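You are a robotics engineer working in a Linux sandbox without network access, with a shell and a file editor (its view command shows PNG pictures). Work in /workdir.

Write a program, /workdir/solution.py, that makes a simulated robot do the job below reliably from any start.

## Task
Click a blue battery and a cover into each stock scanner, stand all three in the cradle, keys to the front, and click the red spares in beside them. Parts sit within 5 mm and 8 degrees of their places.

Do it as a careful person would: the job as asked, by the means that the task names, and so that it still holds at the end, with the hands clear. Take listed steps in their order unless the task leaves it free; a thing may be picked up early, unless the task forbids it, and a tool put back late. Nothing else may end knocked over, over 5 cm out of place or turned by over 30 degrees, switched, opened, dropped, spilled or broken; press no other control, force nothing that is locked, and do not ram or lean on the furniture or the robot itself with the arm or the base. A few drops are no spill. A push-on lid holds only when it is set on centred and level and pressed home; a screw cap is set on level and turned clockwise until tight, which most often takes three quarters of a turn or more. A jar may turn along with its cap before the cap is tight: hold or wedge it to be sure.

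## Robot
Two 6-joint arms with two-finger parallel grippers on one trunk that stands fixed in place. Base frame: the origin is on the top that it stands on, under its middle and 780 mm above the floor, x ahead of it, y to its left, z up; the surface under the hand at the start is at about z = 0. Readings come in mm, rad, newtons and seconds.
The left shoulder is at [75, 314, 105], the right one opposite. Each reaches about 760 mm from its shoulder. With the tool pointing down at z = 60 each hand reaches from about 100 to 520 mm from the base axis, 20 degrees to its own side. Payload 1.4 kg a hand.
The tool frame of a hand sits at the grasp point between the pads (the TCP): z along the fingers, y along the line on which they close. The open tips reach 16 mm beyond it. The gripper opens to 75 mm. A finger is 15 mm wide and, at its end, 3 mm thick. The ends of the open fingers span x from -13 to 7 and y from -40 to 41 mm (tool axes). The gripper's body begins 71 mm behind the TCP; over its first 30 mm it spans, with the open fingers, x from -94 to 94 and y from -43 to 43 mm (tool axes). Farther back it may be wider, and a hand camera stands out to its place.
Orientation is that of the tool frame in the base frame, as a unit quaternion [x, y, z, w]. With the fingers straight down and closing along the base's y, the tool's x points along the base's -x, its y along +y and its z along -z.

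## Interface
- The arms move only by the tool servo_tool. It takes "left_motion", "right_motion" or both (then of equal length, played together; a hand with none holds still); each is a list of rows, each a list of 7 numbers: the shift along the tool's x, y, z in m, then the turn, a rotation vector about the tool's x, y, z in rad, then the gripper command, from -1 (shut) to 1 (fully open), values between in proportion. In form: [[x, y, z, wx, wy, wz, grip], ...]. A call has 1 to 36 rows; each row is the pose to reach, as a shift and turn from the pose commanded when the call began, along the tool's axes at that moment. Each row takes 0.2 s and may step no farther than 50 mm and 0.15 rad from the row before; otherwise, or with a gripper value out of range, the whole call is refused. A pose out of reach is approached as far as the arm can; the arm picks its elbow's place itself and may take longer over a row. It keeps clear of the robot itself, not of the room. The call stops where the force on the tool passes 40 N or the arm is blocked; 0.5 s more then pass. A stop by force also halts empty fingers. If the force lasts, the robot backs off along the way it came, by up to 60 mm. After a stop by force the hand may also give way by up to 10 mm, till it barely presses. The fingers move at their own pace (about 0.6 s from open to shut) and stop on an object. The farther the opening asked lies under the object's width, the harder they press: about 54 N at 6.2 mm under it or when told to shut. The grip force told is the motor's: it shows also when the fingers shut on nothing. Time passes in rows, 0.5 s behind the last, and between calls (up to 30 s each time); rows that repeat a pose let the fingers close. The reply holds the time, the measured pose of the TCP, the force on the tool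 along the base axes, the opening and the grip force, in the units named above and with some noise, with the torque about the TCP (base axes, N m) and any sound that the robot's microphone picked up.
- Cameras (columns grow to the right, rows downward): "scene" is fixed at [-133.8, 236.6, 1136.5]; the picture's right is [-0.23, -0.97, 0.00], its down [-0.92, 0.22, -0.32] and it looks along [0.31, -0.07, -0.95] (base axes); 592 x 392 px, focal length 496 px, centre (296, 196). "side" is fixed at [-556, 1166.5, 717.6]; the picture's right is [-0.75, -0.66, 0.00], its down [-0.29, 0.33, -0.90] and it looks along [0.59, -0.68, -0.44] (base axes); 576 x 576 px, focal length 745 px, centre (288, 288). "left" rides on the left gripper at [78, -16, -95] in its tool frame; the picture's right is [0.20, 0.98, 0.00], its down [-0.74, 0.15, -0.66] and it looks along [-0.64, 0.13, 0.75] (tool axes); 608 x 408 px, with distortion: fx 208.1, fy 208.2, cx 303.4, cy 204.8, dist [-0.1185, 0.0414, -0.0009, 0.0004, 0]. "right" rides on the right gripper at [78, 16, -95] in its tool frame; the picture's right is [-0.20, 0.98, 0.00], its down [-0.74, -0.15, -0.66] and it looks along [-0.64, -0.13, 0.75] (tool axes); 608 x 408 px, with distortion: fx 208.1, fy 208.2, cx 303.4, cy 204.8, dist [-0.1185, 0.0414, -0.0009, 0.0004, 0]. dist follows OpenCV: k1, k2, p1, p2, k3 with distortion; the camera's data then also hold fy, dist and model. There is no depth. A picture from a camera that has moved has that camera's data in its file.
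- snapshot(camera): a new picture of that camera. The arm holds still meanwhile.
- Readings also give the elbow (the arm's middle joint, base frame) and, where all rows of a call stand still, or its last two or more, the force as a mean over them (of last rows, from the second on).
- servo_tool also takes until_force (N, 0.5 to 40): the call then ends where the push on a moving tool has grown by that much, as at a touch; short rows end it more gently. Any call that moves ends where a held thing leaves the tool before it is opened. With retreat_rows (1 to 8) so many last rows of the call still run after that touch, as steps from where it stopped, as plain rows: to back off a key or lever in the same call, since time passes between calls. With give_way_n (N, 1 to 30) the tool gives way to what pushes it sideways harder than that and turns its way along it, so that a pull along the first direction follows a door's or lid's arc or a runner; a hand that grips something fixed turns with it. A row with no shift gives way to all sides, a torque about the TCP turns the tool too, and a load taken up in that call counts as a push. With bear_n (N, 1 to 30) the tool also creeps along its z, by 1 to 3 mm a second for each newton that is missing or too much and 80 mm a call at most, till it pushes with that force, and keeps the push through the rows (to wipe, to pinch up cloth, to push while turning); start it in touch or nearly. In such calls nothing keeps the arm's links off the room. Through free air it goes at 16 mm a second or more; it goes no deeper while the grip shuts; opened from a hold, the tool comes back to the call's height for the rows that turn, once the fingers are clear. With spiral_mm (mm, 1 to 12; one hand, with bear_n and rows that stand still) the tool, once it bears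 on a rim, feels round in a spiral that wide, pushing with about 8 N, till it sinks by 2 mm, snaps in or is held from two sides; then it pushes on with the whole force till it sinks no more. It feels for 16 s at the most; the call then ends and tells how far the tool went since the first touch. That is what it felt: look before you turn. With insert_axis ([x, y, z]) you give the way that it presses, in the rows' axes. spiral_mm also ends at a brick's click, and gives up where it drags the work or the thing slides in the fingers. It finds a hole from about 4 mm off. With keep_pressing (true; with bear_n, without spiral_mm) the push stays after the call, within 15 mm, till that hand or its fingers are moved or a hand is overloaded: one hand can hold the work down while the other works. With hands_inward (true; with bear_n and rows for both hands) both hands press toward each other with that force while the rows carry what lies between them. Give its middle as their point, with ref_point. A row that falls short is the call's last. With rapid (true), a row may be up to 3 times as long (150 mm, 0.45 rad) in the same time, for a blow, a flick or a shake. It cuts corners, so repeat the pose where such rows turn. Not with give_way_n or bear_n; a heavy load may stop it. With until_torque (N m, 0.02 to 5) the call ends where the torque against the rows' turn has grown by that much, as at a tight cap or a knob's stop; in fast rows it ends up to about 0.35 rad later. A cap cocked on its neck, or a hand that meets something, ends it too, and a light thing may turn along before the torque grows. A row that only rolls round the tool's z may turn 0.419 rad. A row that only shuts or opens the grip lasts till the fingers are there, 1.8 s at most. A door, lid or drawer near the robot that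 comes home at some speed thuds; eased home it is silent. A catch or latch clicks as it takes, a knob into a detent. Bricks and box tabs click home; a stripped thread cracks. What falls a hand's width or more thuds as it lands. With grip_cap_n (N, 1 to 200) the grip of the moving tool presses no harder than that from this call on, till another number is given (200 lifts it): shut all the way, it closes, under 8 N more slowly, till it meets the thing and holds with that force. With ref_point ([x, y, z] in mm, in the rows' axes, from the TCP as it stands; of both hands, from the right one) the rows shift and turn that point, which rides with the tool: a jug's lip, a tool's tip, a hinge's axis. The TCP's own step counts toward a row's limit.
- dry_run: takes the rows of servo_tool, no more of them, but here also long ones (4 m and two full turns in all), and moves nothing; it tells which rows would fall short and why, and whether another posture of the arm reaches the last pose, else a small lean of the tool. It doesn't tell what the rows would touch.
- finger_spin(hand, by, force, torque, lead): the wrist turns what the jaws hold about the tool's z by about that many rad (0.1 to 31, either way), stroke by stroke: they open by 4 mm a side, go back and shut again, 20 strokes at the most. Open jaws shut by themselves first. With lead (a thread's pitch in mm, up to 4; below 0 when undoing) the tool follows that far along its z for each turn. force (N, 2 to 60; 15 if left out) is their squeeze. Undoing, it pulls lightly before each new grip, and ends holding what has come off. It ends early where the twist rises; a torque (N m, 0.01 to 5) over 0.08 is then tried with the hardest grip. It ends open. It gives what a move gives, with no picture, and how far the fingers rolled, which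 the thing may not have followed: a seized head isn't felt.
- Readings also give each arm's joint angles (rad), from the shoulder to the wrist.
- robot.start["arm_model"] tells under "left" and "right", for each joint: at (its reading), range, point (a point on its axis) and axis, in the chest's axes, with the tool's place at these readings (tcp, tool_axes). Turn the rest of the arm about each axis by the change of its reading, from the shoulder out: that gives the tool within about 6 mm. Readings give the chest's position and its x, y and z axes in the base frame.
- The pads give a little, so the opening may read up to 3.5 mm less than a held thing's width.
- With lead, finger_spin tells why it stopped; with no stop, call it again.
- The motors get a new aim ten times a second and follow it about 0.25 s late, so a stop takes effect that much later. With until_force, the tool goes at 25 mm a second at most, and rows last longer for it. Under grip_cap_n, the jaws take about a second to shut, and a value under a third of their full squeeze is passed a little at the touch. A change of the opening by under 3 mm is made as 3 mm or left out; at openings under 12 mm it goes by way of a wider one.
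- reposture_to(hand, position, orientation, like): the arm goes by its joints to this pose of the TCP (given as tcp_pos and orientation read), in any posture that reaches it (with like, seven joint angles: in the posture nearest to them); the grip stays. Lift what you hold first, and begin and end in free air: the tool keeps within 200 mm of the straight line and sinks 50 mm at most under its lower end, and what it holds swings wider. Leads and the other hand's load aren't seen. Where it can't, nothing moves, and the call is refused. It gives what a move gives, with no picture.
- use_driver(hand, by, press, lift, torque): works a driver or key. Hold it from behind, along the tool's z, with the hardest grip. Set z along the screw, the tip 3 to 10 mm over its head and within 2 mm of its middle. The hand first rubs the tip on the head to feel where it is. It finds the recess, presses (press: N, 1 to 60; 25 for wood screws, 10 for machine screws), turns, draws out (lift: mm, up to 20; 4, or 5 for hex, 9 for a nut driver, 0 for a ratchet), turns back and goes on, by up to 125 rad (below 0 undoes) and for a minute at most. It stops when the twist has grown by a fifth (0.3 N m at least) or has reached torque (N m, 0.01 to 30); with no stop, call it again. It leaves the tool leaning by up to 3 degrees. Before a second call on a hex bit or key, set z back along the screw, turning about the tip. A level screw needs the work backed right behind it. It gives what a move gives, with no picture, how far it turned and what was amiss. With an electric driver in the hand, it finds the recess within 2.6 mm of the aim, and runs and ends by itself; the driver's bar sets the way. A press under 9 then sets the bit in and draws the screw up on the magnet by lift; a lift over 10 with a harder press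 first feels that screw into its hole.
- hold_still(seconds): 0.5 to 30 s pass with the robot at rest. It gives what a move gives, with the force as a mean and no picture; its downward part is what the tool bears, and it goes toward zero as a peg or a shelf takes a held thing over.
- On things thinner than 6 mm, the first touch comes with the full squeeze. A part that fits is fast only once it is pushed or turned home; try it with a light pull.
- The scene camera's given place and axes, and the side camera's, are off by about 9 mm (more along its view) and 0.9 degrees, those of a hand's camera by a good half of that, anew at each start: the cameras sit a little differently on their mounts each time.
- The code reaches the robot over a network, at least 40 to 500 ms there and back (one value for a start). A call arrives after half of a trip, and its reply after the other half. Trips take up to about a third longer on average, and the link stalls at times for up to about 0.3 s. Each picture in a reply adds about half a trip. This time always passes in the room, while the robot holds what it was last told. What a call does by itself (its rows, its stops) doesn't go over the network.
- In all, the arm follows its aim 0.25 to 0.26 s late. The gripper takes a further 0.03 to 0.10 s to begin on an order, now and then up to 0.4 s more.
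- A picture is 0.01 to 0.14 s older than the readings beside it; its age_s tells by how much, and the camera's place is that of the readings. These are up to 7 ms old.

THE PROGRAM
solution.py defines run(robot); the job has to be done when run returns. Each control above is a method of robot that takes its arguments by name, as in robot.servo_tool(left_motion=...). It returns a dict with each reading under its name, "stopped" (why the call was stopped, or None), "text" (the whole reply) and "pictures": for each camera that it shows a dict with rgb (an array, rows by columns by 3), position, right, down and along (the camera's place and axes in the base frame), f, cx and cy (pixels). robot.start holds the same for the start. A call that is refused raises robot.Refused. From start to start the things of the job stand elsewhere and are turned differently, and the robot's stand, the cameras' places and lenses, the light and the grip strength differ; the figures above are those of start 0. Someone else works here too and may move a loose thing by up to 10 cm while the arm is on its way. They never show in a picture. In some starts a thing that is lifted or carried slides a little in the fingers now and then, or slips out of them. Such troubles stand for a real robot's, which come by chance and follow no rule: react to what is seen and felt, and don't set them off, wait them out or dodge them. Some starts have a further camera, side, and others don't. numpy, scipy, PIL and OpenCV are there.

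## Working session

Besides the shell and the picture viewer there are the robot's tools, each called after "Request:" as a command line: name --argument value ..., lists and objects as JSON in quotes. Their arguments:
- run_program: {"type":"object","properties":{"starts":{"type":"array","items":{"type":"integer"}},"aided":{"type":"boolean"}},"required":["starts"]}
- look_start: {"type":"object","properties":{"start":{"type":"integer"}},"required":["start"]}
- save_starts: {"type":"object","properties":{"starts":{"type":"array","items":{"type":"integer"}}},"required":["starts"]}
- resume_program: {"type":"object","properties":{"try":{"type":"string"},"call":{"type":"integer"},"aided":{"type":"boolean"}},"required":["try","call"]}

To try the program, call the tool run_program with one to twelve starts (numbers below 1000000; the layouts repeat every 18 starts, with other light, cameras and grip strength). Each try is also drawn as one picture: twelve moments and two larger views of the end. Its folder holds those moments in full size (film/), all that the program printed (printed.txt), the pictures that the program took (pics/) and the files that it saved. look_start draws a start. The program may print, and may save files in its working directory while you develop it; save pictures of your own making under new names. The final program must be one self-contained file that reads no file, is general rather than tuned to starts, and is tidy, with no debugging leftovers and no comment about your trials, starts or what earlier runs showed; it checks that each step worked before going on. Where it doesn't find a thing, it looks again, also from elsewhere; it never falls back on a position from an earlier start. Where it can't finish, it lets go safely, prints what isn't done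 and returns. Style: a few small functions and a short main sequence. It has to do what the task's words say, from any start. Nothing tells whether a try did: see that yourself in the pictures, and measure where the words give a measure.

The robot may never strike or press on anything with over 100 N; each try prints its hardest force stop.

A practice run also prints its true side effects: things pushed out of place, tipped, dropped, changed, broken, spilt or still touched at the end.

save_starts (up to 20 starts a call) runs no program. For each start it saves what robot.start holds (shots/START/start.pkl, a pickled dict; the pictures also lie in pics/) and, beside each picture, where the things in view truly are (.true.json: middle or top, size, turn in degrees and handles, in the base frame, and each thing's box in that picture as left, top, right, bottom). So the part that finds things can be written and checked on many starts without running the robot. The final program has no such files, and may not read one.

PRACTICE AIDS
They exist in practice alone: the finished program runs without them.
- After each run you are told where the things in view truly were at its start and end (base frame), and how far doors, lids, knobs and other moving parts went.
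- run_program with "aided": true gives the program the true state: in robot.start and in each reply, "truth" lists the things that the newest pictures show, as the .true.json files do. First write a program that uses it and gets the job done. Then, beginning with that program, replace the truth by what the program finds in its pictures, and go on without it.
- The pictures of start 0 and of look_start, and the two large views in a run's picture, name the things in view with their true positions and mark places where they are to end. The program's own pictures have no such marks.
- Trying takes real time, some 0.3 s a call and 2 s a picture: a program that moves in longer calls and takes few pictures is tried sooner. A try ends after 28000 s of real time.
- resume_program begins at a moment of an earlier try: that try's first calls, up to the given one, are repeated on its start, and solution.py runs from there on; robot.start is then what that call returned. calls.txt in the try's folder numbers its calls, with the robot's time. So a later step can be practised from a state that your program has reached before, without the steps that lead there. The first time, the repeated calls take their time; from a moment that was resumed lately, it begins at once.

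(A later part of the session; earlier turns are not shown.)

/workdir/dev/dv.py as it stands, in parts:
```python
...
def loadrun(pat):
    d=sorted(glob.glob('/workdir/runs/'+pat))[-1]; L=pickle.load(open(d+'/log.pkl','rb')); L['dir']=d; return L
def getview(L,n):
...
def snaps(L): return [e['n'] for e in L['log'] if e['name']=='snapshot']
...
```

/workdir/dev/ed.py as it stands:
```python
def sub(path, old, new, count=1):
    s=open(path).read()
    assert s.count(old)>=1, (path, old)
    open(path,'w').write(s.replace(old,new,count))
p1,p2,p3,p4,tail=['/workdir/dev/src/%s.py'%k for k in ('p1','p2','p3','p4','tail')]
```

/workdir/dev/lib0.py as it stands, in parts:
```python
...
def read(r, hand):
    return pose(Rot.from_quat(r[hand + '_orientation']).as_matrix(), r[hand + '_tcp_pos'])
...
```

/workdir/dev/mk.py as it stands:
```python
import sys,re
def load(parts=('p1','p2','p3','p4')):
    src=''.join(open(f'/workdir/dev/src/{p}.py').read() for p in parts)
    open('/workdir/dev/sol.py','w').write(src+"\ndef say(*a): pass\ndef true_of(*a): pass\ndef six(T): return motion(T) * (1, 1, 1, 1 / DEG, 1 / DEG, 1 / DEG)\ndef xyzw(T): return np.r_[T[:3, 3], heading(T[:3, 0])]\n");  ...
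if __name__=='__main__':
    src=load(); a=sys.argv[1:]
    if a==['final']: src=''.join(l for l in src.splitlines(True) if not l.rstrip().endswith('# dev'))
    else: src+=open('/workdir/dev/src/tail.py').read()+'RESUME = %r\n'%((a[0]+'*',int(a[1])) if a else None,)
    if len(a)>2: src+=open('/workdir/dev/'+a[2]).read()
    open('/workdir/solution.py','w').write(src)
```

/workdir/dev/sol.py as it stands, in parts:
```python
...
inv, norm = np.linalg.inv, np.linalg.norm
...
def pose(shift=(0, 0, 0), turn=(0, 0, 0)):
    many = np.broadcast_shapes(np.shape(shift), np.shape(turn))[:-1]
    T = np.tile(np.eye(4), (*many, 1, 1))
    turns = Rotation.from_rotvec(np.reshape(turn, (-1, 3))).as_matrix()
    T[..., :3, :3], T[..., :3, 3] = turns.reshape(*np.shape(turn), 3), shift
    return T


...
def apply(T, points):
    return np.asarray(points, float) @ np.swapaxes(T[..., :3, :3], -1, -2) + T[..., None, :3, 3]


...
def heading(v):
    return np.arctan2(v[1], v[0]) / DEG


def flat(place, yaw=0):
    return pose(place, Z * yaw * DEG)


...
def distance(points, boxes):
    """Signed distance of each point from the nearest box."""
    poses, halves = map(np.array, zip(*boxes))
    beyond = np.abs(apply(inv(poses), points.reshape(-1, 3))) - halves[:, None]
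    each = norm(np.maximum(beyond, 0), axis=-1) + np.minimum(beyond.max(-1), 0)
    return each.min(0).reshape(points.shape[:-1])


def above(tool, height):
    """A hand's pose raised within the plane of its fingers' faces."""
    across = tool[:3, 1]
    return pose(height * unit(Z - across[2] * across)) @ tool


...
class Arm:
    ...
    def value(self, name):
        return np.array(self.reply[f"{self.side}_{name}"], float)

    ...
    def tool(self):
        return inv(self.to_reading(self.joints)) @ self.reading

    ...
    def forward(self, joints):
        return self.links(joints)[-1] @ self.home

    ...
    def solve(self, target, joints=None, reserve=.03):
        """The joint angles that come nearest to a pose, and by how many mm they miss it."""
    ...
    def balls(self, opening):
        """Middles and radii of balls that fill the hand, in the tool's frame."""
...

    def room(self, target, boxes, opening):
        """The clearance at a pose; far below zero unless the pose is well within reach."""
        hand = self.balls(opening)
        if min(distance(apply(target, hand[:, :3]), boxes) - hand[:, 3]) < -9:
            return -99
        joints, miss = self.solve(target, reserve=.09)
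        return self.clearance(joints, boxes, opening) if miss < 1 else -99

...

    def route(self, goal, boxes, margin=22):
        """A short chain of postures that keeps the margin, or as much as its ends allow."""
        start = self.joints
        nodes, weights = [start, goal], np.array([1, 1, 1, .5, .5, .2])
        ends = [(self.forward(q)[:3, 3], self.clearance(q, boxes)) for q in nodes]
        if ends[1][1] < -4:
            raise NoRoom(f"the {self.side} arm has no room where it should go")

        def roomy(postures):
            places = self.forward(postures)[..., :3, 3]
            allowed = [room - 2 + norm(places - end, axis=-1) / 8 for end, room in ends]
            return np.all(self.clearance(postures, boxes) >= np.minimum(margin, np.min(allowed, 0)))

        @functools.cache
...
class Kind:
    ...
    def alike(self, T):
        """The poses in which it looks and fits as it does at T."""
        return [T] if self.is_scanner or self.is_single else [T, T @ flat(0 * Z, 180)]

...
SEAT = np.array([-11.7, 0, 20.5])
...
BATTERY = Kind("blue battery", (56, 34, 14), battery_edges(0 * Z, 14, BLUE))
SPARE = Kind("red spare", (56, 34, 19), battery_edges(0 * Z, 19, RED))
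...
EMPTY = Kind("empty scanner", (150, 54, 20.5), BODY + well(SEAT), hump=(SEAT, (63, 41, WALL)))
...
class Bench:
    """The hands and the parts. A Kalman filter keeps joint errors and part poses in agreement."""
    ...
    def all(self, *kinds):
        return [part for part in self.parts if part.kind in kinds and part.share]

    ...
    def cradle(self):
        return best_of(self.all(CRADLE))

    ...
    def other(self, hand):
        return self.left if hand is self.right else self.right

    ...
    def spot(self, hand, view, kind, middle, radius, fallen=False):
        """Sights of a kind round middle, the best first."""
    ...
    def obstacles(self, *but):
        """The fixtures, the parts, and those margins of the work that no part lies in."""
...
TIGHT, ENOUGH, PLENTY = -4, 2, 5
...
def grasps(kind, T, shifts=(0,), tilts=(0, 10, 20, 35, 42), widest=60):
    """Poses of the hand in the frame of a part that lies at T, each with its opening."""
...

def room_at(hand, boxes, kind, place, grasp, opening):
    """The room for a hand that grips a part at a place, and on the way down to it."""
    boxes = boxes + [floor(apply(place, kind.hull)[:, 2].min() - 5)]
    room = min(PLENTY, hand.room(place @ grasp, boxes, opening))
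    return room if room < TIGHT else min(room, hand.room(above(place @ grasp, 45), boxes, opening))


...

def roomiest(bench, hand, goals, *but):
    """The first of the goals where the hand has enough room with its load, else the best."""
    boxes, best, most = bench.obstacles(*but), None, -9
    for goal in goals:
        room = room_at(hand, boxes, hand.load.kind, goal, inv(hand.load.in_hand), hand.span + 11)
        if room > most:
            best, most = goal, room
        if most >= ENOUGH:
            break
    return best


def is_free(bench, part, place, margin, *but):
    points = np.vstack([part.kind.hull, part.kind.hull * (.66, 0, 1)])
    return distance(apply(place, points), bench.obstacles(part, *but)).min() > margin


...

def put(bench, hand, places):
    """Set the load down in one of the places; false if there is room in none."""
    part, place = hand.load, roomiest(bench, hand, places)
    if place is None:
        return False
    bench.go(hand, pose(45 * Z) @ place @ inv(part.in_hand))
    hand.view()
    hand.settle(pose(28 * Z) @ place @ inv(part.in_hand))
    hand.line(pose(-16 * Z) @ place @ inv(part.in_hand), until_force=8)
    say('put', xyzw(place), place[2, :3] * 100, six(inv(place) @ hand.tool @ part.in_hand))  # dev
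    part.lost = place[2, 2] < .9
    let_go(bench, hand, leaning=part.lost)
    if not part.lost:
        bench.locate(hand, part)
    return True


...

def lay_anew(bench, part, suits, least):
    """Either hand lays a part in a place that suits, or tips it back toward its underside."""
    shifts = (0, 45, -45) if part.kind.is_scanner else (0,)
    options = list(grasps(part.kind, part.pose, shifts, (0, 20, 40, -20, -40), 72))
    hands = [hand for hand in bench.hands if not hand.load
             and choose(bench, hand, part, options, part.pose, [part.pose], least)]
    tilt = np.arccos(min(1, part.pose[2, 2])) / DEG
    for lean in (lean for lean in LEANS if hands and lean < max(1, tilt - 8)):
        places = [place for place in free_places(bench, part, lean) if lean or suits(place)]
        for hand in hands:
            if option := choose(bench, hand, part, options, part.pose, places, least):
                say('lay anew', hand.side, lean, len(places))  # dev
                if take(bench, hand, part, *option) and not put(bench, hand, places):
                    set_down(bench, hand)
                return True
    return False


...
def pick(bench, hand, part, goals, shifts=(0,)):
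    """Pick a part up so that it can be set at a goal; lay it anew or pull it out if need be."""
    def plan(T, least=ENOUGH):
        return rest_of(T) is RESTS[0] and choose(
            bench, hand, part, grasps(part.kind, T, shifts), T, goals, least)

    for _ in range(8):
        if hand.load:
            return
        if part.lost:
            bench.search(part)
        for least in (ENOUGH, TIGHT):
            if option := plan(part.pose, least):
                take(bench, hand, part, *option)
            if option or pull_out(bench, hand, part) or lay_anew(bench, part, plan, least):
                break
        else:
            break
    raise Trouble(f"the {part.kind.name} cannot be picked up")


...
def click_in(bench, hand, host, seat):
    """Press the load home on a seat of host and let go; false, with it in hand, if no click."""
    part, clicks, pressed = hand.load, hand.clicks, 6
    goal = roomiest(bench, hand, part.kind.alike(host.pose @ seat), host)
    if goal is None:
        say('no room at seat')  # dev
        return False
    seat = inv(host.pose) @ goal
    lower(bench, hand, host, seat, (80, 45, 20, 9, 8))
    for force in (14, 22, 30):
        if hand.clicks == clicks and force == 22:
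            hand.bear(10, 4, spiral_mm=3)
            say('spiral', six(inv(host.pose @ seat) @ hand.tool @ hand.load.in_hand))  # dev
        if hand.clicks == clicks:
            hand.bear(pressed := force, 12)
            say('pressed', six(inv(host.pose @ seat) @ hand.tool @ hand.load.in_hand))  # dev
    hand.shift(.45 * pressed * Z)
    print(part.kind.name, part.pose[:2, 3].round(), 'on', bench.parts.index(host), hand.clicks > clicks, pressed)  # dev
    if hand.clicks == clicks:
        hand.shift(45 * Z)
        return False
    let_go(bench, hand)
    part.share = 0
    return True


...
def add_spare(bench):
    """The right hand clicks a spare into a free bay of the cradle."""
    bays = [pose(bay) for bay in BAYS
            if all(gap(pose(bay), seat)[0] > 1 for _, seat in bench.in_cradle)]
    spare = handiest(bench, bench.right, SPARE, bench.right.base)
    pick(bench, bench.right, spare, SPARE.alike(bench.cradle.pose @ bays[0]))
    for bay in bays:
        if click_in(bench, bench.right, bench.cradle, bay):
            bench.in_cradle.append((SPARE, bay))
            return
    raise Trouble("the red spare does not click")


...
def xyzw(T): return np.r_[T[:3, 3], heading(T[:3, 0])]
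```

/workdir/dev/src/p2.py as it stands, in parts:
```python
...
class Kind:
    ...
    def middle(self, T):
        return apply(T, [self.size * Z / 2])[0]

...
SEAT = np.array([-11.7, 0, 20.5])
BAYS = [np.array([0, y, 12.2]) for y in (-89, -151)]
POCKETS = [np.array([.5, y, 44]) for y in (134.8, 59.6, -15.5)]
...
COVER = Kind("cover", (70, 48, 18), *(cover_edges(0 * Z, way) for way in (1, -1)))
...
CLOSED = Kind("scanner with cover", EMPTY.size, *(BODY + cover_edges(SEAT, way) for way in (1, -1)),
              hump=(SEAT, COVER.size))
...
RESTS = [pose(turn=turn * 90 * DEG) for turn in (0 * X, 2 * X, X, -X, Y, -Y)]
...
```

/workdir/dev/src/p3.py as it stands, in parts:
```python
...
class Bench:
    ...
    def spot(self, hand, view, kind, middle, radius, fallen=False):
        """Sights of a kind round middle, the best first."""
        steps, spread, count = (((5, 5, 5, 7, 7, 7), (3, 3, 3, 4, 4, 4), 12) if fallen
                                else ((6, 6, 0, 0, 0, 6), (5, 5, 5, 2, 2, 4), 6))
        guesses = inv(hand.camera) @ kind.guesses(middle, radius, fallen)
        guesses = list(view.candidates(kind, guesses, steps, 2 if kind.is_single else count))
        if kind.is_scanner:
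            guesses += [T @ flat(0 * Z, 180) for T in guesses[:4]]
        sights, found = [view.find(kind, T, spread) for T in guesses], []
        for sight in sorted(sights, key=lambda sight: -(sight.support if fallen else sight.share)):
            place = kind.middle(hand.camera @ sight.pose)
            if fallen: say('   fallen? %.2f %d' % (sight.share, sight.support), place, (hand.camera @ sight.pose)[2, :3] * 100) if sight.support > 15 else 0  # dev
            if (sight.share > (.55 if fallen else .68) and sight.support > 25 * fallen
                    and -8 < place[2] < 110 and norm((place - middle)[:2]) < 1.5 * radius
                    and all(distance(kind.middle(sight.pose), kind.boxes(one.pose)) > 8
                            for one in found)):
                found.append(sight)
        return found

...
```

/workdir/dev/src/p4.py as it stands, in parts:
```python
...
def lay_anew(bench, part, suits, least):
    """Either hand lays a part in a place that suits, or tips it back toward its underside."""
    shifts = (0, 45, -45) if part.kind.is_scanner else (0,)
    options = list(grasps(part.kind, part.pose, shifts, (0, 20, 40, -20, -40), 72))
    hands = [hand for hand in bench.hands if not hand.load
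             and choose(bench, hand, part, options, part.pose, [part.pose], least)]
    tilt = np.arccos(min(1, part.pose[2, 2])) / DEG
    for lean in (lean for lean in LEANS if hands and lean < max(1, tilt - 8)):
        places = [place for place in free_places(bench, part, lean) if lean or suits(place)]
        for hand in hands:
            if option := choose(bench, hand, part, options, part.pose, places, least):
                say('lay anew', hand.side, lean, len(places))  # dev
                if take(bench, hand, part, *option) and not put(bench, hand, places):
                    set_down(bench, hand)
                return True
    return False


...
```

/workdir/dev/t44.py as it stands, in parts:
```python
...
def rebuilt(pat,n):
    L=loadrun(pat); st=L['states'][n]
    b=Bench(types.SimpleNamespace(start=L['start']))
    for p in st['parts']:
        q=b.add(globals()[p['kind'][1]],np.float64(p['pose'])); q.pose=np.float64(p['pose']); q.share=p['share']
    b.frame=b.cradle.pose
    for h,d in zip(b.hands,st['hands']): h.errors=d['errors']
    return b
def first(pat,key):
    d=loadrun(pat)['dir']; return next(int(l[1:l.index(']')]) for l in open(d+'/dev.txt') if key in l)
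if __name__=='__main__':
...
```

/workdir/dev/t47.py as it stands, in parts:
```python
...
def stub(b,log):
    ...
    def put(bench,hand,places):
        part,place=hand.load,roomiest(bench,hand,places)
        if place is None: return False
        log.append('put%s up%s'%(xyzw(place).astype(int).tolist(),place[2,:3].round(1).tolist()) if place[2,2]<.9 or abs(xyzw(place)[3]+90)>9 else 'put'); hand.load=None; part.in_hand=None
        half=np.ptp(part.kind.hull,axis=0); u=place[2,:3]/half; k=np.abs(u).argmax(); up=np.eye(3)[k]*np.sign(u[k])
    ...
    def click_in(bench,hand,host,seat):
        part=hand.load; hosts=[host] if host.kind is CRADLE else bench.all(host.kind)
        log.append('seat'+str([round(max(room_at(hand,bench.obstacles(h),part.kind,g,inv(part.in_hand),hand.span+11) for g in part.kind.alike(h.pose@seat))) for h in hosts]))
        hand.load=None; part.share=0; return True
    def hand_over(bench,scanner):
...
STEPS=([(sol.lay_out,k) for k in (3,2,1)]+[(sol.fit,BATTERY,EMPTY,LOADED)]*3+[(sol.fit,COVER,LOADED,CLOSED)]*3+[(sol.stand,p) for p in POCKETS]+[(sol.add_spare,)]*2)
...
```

```bash
cd /workdir/dev && cat > t48.py <<'EOF'
from t47 import *
pat='024_start7'; b=rebuilt(pat,first(pat,'STEP lay_out')); log=[]; stub(b,log)
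for s in STEPS[:3]: s[0](b,*s[1:])
for h in b.all(EMPTY):
    for g,op in grasps(BATTERY,np.eye(4),tilts=(0,)):
        T=h.pose@pose(SEAT)@g
        j,miss=b.right.solve(T,reserve=.09)
        print(xyzw(h.pose).round(),round(heading(-T[:3,0])),round(room_at(b.right,b.obstacles(h),BATTERY,h.pose@pose(SEAT),g,op)),round(miss),j.round(2))
print(b.right.limits)
EOF
python3 t48.py
```

```text
[219. -13.   9. -90.] -90 -99 92 [0.73 0.19 1.94 1.05 1.39 1.95]
[219. -13.   9. -90.] 90 5 0 [ 1.14  0.43  1.58  1.13  1.57 -0.43]
[219. -13.   9. -90.] 0 5 0 [0.97 0.37 1.67 1.1  1.57 0.97]
[219. -13.   9. -90.] 180 5 0 [ 1.2   0.22  1.87  1.06  1.57 -1.94]
[141. -13.   9. -90.] -90 -99 120 [0.82 0.05 2.12 1.03 1.32 1.95]
[141. -13.   9. -90.] 90 5 0 [ 1.34  0.33  1.71  1.09  1.57 -0.23]
[141. -13.   9. -90.] 0 5 0 [1.17 0.23 1.85 1.06 1.57 1.18]
[141. -13.   9. -90.] 180 5 0 [ 1.45  0.15  1.95  1.04  1.57 -1.69]
[297. -14.   9. -90.] -90 -99 69 [0.66 0.36 1.7  1.09 1.45 1.95]
[297. -14.   9. -90.] 90 -99 0 [ 0.97  0.58  1.35  1.21  1.57 -0.6 ]
[297. -14.   9. -90.] 0 5 0 [0.82 0.56 1.39 1.19 1.57 0.82]
[297. -14.   9. -90.] 180 -99 23 [ 1.05  0.36  1.68  1.1   1.61 -1.99]
[[-2.58  3.02]
 [-1.54  2.06]
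 [ 0.03  3.05]
 [-1.54  1.54]
 [ 0.03  3.11]
 [-2.06  2.06]]
```

```bash
cd /workdir/dev && cat >> t48.py <<'EOF'
h=b.all(EMPTY)[2]; T=h.pose@pose(SEAT)@list(grasps(BATTERY,np.eye(4),tilts=(0,)))[1][0]
for hh in (0,45):
  TT=above(T,hh); B=b.right.balls(45)
  print(hh,b.right.solve(TT,reserve=.09), [(round(min(distance(apply(TT,B[:,:3]),[x])-B[:,3])),x[1]*2) for x in b.obstacles(h) if min(distance(apply(TT,B[:,:3]),[x])-B[:,3])<30])
EOF
python3 t48.py | tail -2
```

```text
0 (array([ 0.97,  0.58,  1.35,  1.21,  1.57, -0.6 ]), np.float64(0.00411127215799562)) [(27, array([150. ,  54. ,  20.5]))]
45 (array([ 0.97,  0.57,  1.2 ,  1.37,  1.57, -0.6 ]), np.float64(1.989942158660181)) []
```

```bash
cd /workdir/dev && cat > /tmp/e.py <<'EOF'
from ed import *
sub(p1,'def room(self, target, boxes, opening):','def room(self, target, boxes, opening, slack=1):')
sub(p1,'if miss < 1 else -99','if miss < slack else -99')
sub(p4,'''    return room if room < TIGHT else min(room, hand.room(above(place @ grasp, 45), boxes, opening))
''','''    if room < TIGHT:
        return room
    return min(room, hand.room(above(place @ grasp, 45), boxes, opening, slack=8))
''')
sub(p4,'''def lay_anew(bench, part, suits, least):''','''def lay_anew(bench, first, part, suits, least):''')
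sub(p4,'''[hand for hand in bench.hands if not hand.load
''','''[hand for hand in (first, bench.other(first)) if not hand.load
''')
sub(p4,'lay_anew(bench, part, plan, least)','lay_anew(bench, hand, part, plan, least)')
sub(p4,'''    pick(bench, bench.right, spare, SPARE.alike(bench.cradle.pose @ bays[0]))
''','''    pick(bench, bench.right, spare, [T for bay in bays for T in SPARE.alike(bench.cradle.pose @ bay)])
''')
sub(p4,'boxes, best, most = bench.obstacles(*but), None, -9','boxes, best, most = bench.obstacles(*but), None, TIGHT - 1')
sub(p4,'''def put(bench, hand, places):
    """Set the load down in one of the places; false if there is room in none."""
    part, place = hand.load, roomiest(bench, hand, places)
''','''def put(bench, hand, places):
    """Set the load down in one of the free places; false if the hand has room in none."""
    part, place = hand.load, roomiest(bench, hand, places)
''')
sub(p4,'''def room_at(hand, boxes, kind, place, grasp, opening):''','''def room_at(hand, boxes, kind, place, grasp, opening):''')
s=open(p1).read()
a=s.index('    def room(self'); b=s.index('    def route(self')
s=s[:a]+'''    def room(self, target, boxes, opening, slack=1):
        """The bare arm's clearance at a pose; far below zero unless that is well within reach."""
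        hand = self.balls(opening)
        if min(distance(apply(target, hand[:, :3]), boxes) - hand[:, 3]) < -9:
            return -99
        joints, miss = self.solve(target, reserve=.09)
        return self.clearance(joints, boxes, hand) if miss < slack else -99

    def clearance(self, joints, boxes, hand):
        """For each posture, the least room between the boxes and the arm with the balls of hand."""
        links, forearm = self.links(joints), np.linspace(self.pivots[2], self.pivots[3], 5)
        points = np.concatenate([apply(links[5] @ self.home, hand[:, :3]), apply(links[2], forearm),
                                 apply(links[3], self.pivots[4:5])], axis=-2)
        room = distance(points, boxes) - np.r_[hand[:, 3], 40, 30, 30, 30, 45, 50]
        from_base = norm(points[..., :-6, :2] - self.pivots[0, :2], axis=-1) - 70
        return np.minimum(room.min(-1), from_base[..., hand[:, 3] < 5].min(-1))

'''+s[b:]
s=s.replace('''        start = self.joints
        nodes, weights = [start, goal], np.array([1, 1, 1, .5, .5, .2])
        ends = [(self.forward(q)[:3, 3], self.clearance(q, boxes)) for q in nodes]
''','''        start, hand = self.joints, self.balls(self.value("width"))
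        if self.load:
            hand = np.r_[hand, np.pad(apply(self.load.in_hand, self.load.kind.hull), ((0, 0), (0, 1)))]
        nodes, weights = [start, goal], np.array([1, 1, 1, .5, .5, .2])
        ends = [(self.forward(q)[:3, 3], self.clearance(q, boxes, hand)) for q in nodes]
''')
s=s.replace('''            return np.all(self.clearance(postures, boxes) >= np.minimum(margin, np.min(allowed, 0)))
''','''            least = np.minimum(margin, np.min(allowed, 0))
            return np.all(self.clearance(postures, boxes, hand) >= least)
''')
open(p1,'w').write(s)
sub(p4,'''def roomiest(bench, hand, goals, *but):
    """The first of the goals where the hand has enough room with its load, else the best."""
    boxes, best, most = bench.obstacles(*but), None, TIGHT - 1''','''def roomiest(bench, hand, goals):
    """The first of the goals where the hand has enough room to set its load, else the best."""
    boxes, best, most = bench.obstacles(), None, TIGHT - 1''')
sub(p4,'part.kind.alike(host.pose @ seat), host)','part.kind.alike(host.pose @ seat))')
EOF
PYTHONPATH=. python3 /tmp/e.py; sed -i 's/room_at(hand,bench.obstacles(h),/room_at(hand,bench.obstacles(),/' t47.py; python3 - <<'EOF'
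s=open('/workdir/dev/t47.py').read()
s=s.replace("        hand.load=None; part.share=0; return True","        if roomiest(bench,hand,part.kind.alike(host.pose@seat)) is None: return False\n        hand.load=None; part.share=0; return True")
open('/workdir/dev/t47.py','w').write(s)
EOF
timeout 500 python3 -u t47.py '02[24]*' | sed 's/rsr [^;]*x15 y180 t0 r5; //g; s/ up\[0.0, 0.0, 1.0\]//g'
```

```text
022_start1 1s pull; pull; rcr [470, -293] x0 y0 t10 r4; rcr [467, -210] x0 y0 t10 r5; seat[-4]
022_start2 1s pull; pull; rcr [468, -245] x0 y0 t10 r5; rcr [485, -162] x0 y0 t20 r5; seat[-99]; rre [379, -160] x0 y90 t35 r5
022_start3 1s pull; rcr [464, -246] x0 y0 t10 r5; rcr [461, -163] x0 y0 t10 r5; seat[-99]; rre [375, -161] x0 y90 t35 r5
022_start6 1s ler [441, 521] x-20 y0 t0 r5; ler [442, 622] x20 y0 t20 r3; rcr [467, -254] x0 y0 t10 r5; rcr [466, -171] x0 y0 t10 r5; seat[-99]; rre [381, -167] x0 y90 t35 r5
024_start0 2s pull; pull; rcr [477, -247] x0 y0 t10 r5; rcr [475, -165] x0 y0 t10 r5; seat[-99]; rre [390, -162] x0 y90 t35 r5
024_start10 1s pull; rcr [470, -245] x0 y0 t10 r5; rcr [465, -162] x0 y0 t10 r5; seat[-99]; rre [379, -162] x0 y90 t35 r5
024_start11 2s ler [445, 522] x-20 y0 t0 r5; pull; rcr [458, -242] x0 y0 t10 r5; rcr [456, -159] x0 y0 t10 r5; seat[-99]; rre [370, -157] x0 y90 t35 r5
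024_start12 1s pull; rcr [474, -243] x0 y0 t10 r5; rcr [486, -171] x0 y180 t20 r5; seat[-99]; rre [385, -158] x0 y90 t35 r5
024_start5 1s ler [432, 623] x0 y0 t10 r5; pull; rcr [470, -253] x0 y0 t10 r5; rcr [467, -170] x0 y0 t10 r5; seat[-99]; rre [383, -167] x0 y90 t35 r5
024_start7 2s pull; pull; rcr [490, -250] x0 y0 t20 r5; rcr [490, -158] x0 y0 t10 r5; seat[-99]; rre [403, -163] x0 y90 t35 r5
024_start8 8s put[217, -11, 8, 1]; pull; rcr [487, -241] x0 y0 t10 r5; rcr [483, -158] x0 y0 t10 r5; seat[-99]; rre [398, -156] x0 y90 t35 r5
024_start9 1s ler [421, 617] x0 y0 t10 r5; pull; ler [330, 546] x0 y0 t0 r4; rcr [482, -248] x0 y0 t10 r5; rcr [479, -165] x0 y0 t10 r5; seat[-99]; rre [393, -162] x0 y90 t35 r5
```

```bash
cd /workdir/dev && sed -i 's/for y in (-89, -151)\]/for y in (-151, -89)]/' src/p2.py && cat > t49.py <<'EOF'
# planning after drops in random rests
from t47 import *
import re
rng=np.random.default_rng(int(sys.argv[1])); pat='024_start0'
CASES={'E':(0,EMPTY,(130,-40),(330,560)),'B':(3,BATTERY,(120,-240),(320,40)),'C':(6,COVER,(130,-240),(450,40)),'K':(9,CLOSED,(110,-100),(300,420)),'S':(12,SPARE,(150,-240),(380,150))}
for key in sys.argv[2]:
  k,kind,lo,hi=CASES[key]
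  for r in map(int,sys.argv[3]):
    b=rebuilt(pat,first(pat,'STEP lay_out')); log=[]; stub(b,log)
    for s in STEPS[:k]: s[0](b,*s[1:])
    part=min(b.all(kind),key=lambda p:p.pose[0,3])
    for _ in range(999):
        R=flat(0*Z,rng.uniform(-180,180))@RESTS[r]; pts=apply(R,kind.hull)
        R[:3,3]=np.r_[rng.uniform(lo,hi),6]-pts.min(0)-np.ptp(pts,axis=0)*(.5,.5,0)
        if is_free(b,part,R,1): break
    part.pose=R; part.astray=True; log.clear(); t=time.time()
    for _ in range(2):
        try: STEPS[k][0](b,*STEPS[k][1:]); break
        except Trouble as e: log.append('TROUBLE %s'%e); break
    print(key,r,kind.middle(R).round(),round(heading(R[:3,0])),'%.0fs'%(time.time()-t),'; '.join(log),flush=True)
EOF
(timeout 560 python3 -u t49.py 1 EK 0011122 > /tmp/o1 2>&1 &  timeout 560 python3 -u t49.py 2 BCS 00112 > /tmp/o2 2>&1; wait); cat /tmp/o1 /tmp/o2 | sed 's/ up\[0.0, 0.0, 1.0\]//g; s/, /,/g; s/  */ /g'
```

```text
E 0 [192. 214. 16.] 162 6s ler [192,213] x45 y180 t0 r5; put[209,-10,7,30]; ler [209,-10] x0 y0 t0 r5; put
E 0 [182. 410. 16.] -107 7s pull; ler [175,568] x0 y180 t0 r5; put[209,-10,7,0]; ler [209,-10] x0 y0 t0 r5; put
/workdir/dev/sol.py:1171: RuntimeWarning: invalid value encountered in arccos
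 tilt = np.arccos(min(1,part.pose[2,2])) / DEG
E 1 [227. 548. 20.] -79 13s TROUBLE the empty scanner cannot be picked up
E 1 [162. 542. 20.] -80 8s ler [162,541] x45 y-180 t140 r5; put[97,-31,73,30] up[0.9,0.0,0.5]; ler [89,-35] x-20 y0 t0 r4; put
E 1 [182. 464. 20.] 33 8s ler [182,463] x-45 y0 t140 r5; put[97,-31,73,-149] up[-0.9,0.0,0.5]; ler [89,-35] x0 y0 t35 r5; put
E 2 [168. 441. 33.] 103 6s ler [158,439] x45 y0 t90 r5; put[203,-14,26,-59] up[0.0,0.7,0.7]; ler [196,-18] x0 y0 t0 r5; put
E 2 [146. 473. 33.] -111 6s ler [155,469] x45 y180 t90 r5; put[213,-17,26,30] up[0.0,0.7,0.7]; ler [217,-23] x0 y0 t0 r5; put
K 0 [139. 151. 16.] 167 0s rsr [138,150] x15 y180 t0 r5
K 0 [190. 207. 16.] 142 9s rsr [190,206] x45 y0 t40 r5; put[210,-147,7,-29]; rsr [210,-147] x15 y180 t0 r5
K 1 [144. 106. 34.] 69 18s TROUBLE the scanner with cover cannot be picked up
K 1 [134. 96. 34.] 71 21s rsr [134,95] x-45 y0 t140 r5; put[250,-147,73,0] up[-0.9,0.0,0.5]; rsr [259,-147] x0 y0 t0 r5; put[210,-147,7,-29]; rsr [210,-147] x15 y180 t0 r5
K 1 [122. -52. 34.] 117 21s rsr [121,-51] x-45 y0 t140 r5; put[250,-147,73,0] up[-0.9,0.0,0.5]; rsr [259,-147] x0 y0 t0 r5; put[210,-147,7,-29]; rsr [210,-147] x15 y180 t0 r5
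K 2 [114. -14. 33.] 92 9s rsr [103,-13] x45 y0 t90 r5; put[214,-141,26,150] up[0.0,0.7,0.7]; rsr [217,-134] x15 y180 t0 r5
K 2 [158. 108. 33.] 43 9s rsr [150,115] x45 y20 t90 r5; put[214,-141,26,150] up[0.0,0.7,0.7]; rsr [217,-134] x15 y180 t0 r5
B 0 [ 131. -163. 13.] -112 0s rby [131,-163] x0 y180 t0 r5; seat[5,5,5]
B 0 [ 254. -122. 13.] -24 0s rby [253,-121] x0 y0 t0 r5; seat[5,5,5]
B 1 [ 157. -143. 13.] -39 7s rby [157,-143] x0 y-180 t140 r5; put[370,14,35,120] up[1.0,0.0,-0.0]; rby [370,14] x15 y50 t90 r5; put[384,-2,27,-89] up[0.7,0.0,0.7]; rby [384,2] x0 y180 t35 r5; seat[5,5,5]
B 1 [ 141. -211. 13.] 70 7s rby [141,-210] x0 y0 t140 r5; put[370,14,35,-59] up[-1.0,0.0,-0.0]; rby [370,14] x-15 y-130 t90 r5; put[384,-2,27,90] up[-0.7,0.0,0.7]; rby [384,2] x0 y0 t35 r5; seat[5,5,5]
B 2 [ 249. -126. 23.] 126 3s rby [243,-130] x0 y40 t90 r5; put[389,-12,19,60] up[0.0,0.7,0.7]; rby [393,-15] x0 y-90 t0 r5; seat[5,5,5]
C 0 [416. -68. 15.] -22 0s rcr [415,-68] x0 y0 t0 r5; seat[5,5,5]
C 0 [ 297. -179. 15.] -58 0s rcr [297,-179] x0 y0 t0 r5; seat[5,5,5]
C 1 [417. -6. 15.] -16 3s rcr [417,-6] x0 y-90 t140 r5; put[372,11,31,-149] up[0.0,1.0,-0.0]; rcr [372,11] x0 y140 t90 r5; put[378,-6,24,-119] up[0.0,0.7,0.7]; rcr [373,-3] x0 y180 t20 r5; seat[5,5,5]
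C 1 [442. -74. 15.] -41 4s rcr [441,-74] x0 y0 t140 r5; put[366,21,42,-59] up[-1.0,0.0,-0.0]; rcr [366,21] x-22 y-130 t90 r-2; put[390,-1,32,60] up[-0.7,0.0,0.7]; rcr [393,4] x0 y0 t35 r5; seat[5,5,5]
C 2 [ 260. -185. 30.] 96 1s rcr [251,-185] x0 y0 t90 r5; put[391,-10,24,90] up[0.0,0.7,0.7]; rcr [398,-10] x0 y0 t35 r5; seat[5,5,5]
S 0 [192. -5. 16.] -118 0s rre [191,-4] x0 y180 t0 r5; seat[5]
S 0 [155. 85. 16.] -139 0s rre [154,84] x0 y180 t0 r5; seat[5]
S 1 [254. -49. 16.] -144 6s rre [253,-49] x0 y-180 t140 r5; put[195,14,35,120] up[1.0,0.0,-0.0]; rre [195,14] x13 y129 t90 r5; put[209,-2,27,-89] up[0.7,0.0,0.7]; rre [209,4] x0 y180 t0 r5; seat[5]
S 1 [266. 126. 16.] 43 0s TROUBLE the red spare cannot be picked up
S 2 [282. 1. 23.] 90 2s rre [272,0] x0 y-24 t90 r5; put[214,-13,19,60] up[0.0,0.7,0.7]; rre [220,-16] x0 y0 t0 r5; seat[5]
```

```bash
cd /workdir/dev && sed -i 's/np.arccos(min(1, part.pose\[2, 2\]))/np.arccos(np.clip(part.pose[2, 2], -1, 1))/' src/p4.py && cat > t50.py <<'EOF'
# flat survey regression with Bench.spot
from dv import *
import sys
tot={}
for d in sorted(glob.glob('/workdir/runs/'+sys.argv[1])):
    L=loadrun(d.split('/')[-1]); end=next(int(l[1:l.index(']')]) for l in open(d+'/dev.txt') if 'STEP lay_out' in l)
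    for n in snaps(L):
        if n>end: break
        v=getview(L,n); cam=v.tool@v.mount; mid=v.tool[:3,3]+160*v.tool[:3,2]/-v.tool[2,2]
        for name in {e['kind'] for e in L['log'] if e['name']=='fit' and e['pic'][0]==n and e['kind']}:
            kind=globals()[name]; t=time.time()
            old=[]
            for s in sorted([(e['share'],e['T']) for e in L['log'] if e['name']=='fit' and e['pic'][0]==n and e['kind']==name],key=lambda s:-s[0]):
                if s[0]>.68 and all(norm(s[1][:3,3]-o[1][:3,3])>35 for o in old): old.append(s)
            new=[s[:2] for s in Bench.spot(None,types.SimpleNamespace(camera=cam),v,kind,mid,190)]
            both=sum(any(norm(a[1][:3,3]-b[1][:3,3])<15 for b in new) for a in old)
            r=tot.setdefault(name,np.zeros(5)); r+=(both,len(old)-both,len(new)-both,1,time.time()-t)
            if len(old)!=both or len(new)!=both: print(d[-8:],n,name,'old',[(round(float(a),2),*(cam@T)[:2,3].astype(int).tolist()) for a,T in old],'new',[(round(float(a),2),*(cam@T)[:2,3].astype(int).tolist()) for a,T in new])
print(tot)
EOF
export OMP_NUM_THREADS=1 OPENBLAS_NUM_THREADS=1; (timeout 560 python3 -u t50.py '024_start1*' > /tmp/o1 2>&1 &  sleep 3; timeout 560 python3 -u t50.py '024_start[0578]' > /tmp/o2 2>&1; wait); cat /tmp/o1 /tmp/o2
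```

```text
_start10 6 CARD old [(1.0, 303, 241)] new []
_start11 2 EMPTY old [(0.82, 203, 581)] new [(0.87, 375, 621), (0.82, 203, 581)]
_start11 6 CARD old [(1.0, 333, 227)] new []
_start11 10 COVER old [(0.7, 483, -225)] new [(0.95, 506, -134)]
_start12 4 EMPTY old [(0.84, 422, 639), (0.78, 425, 538), (0.71, 284, 560)] new [(0.85, 422, 639), (0.78, 425, 538), (0.68, 283, 583)]
_start12 6 CARD old [(1.0, 309, 248)] new []
{'EMPTY': array([10. ,  1. ,  2. ,  6. , 21.6]), 'CARD': array([0.  , 3.  , 0.  , 3.  , 2.39]), 'CRADLE': array([ 5.  ,  0.  ,  0.  ,  5.  , 15.11]), 'COVER': array([20.  ,  1.  ,  1.  , 12.  , 26.28]), 'SPARE': array([20.  ,  0.  ,  0.  , 12.  , 22.18]), 'BATTERY': array([17.  ,  0.  ,  0.  , 12.  , 22.46])}
4_start0 6 CARD old [(1.0, 319, 259)] new []
4_start0 12 COVER old [(0.89, 477, -247), (0.83, 475, -164)] new [(0.89, 477, -247), (0.8, 474, -164), (0.73, 393, -246)]
4_start5 6 CARD old [(1.0, 303, 242)] new []
4_start7 6 CARD old [(0.9, 338, 258)] new []
4_start7 10 COVER old [(0.75, 483, -253)] new [(0.75, 483, -253), (0.72, 392, -251)]
4_start8 6 CARD old [(1.0, 330, 237)] new []
4_start8 10 COVER old [(0.76, 391, -243), (0.75, 482, -244)] new [(0.9, 472, -161), (0.78, 391, -243), (0.75, 483, -244), (0.68, 389, -159)]
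4_start8 12 COVER old [(0.98, 484, -157), (0.89, 487, -240), (0.88, 400, -241)] new [(0.98, 484, -157), (0.89, 487, -240)]
{'EMPTY': array([16.  ,  0.  ,  0.  ,  8.  , 28.19]), 'CRADLE': array([ 8.  ,  0.  ,  0.  ,  8.  , 23.25]), 'CARD': array([0.  , 4.  , 0.  , 4.  , 3.14]), 'SPARE': array([16.  ,  0.  ,  0.  , 10.  , 18.55]), 'COVER': array([21.  ,  1.  ,  4.  , 10.  , 21.96]), 'BATTERY': array([15.  ,  0.  ,  0.  , 10.  , 18.31])}
```

```bash
cd /workdir/dev && sed -i 's/and -8 < place\[2\] < 110 and norm((place - middle)\[:2\]) < 1.5 \* radius/and -8 < place[2] < 100 + kind.size[2] and norm((place - middle)[:2]) < 1.5 * radius/' src/p3.py && timeout 200 python3 -u t50.py '024_start1[01]' | grep -a CARD; python3 mk.py; cp -r src src_c6
```

```text
{'EMPTY': array([ 7.  ,  0.  ,  1.  ,  4.  , 14.03]), 'CRADLE': array([3.  , 0.  , 0.  , 3.  , 8.88]), 'CARD': array([2.  , 0.  , 0.  , 2.  , 1.52]), 'SPARE': array([11.  ,  1.  ,  0.  ,  7.  , 12.37]), 'COVER': array([13.  ,  1.  ,  1.  ,  7.  , 14.55]), 'BATTERY': array([10.  ,  0.  ,  0.  ,  7.  , 12.12])}
```

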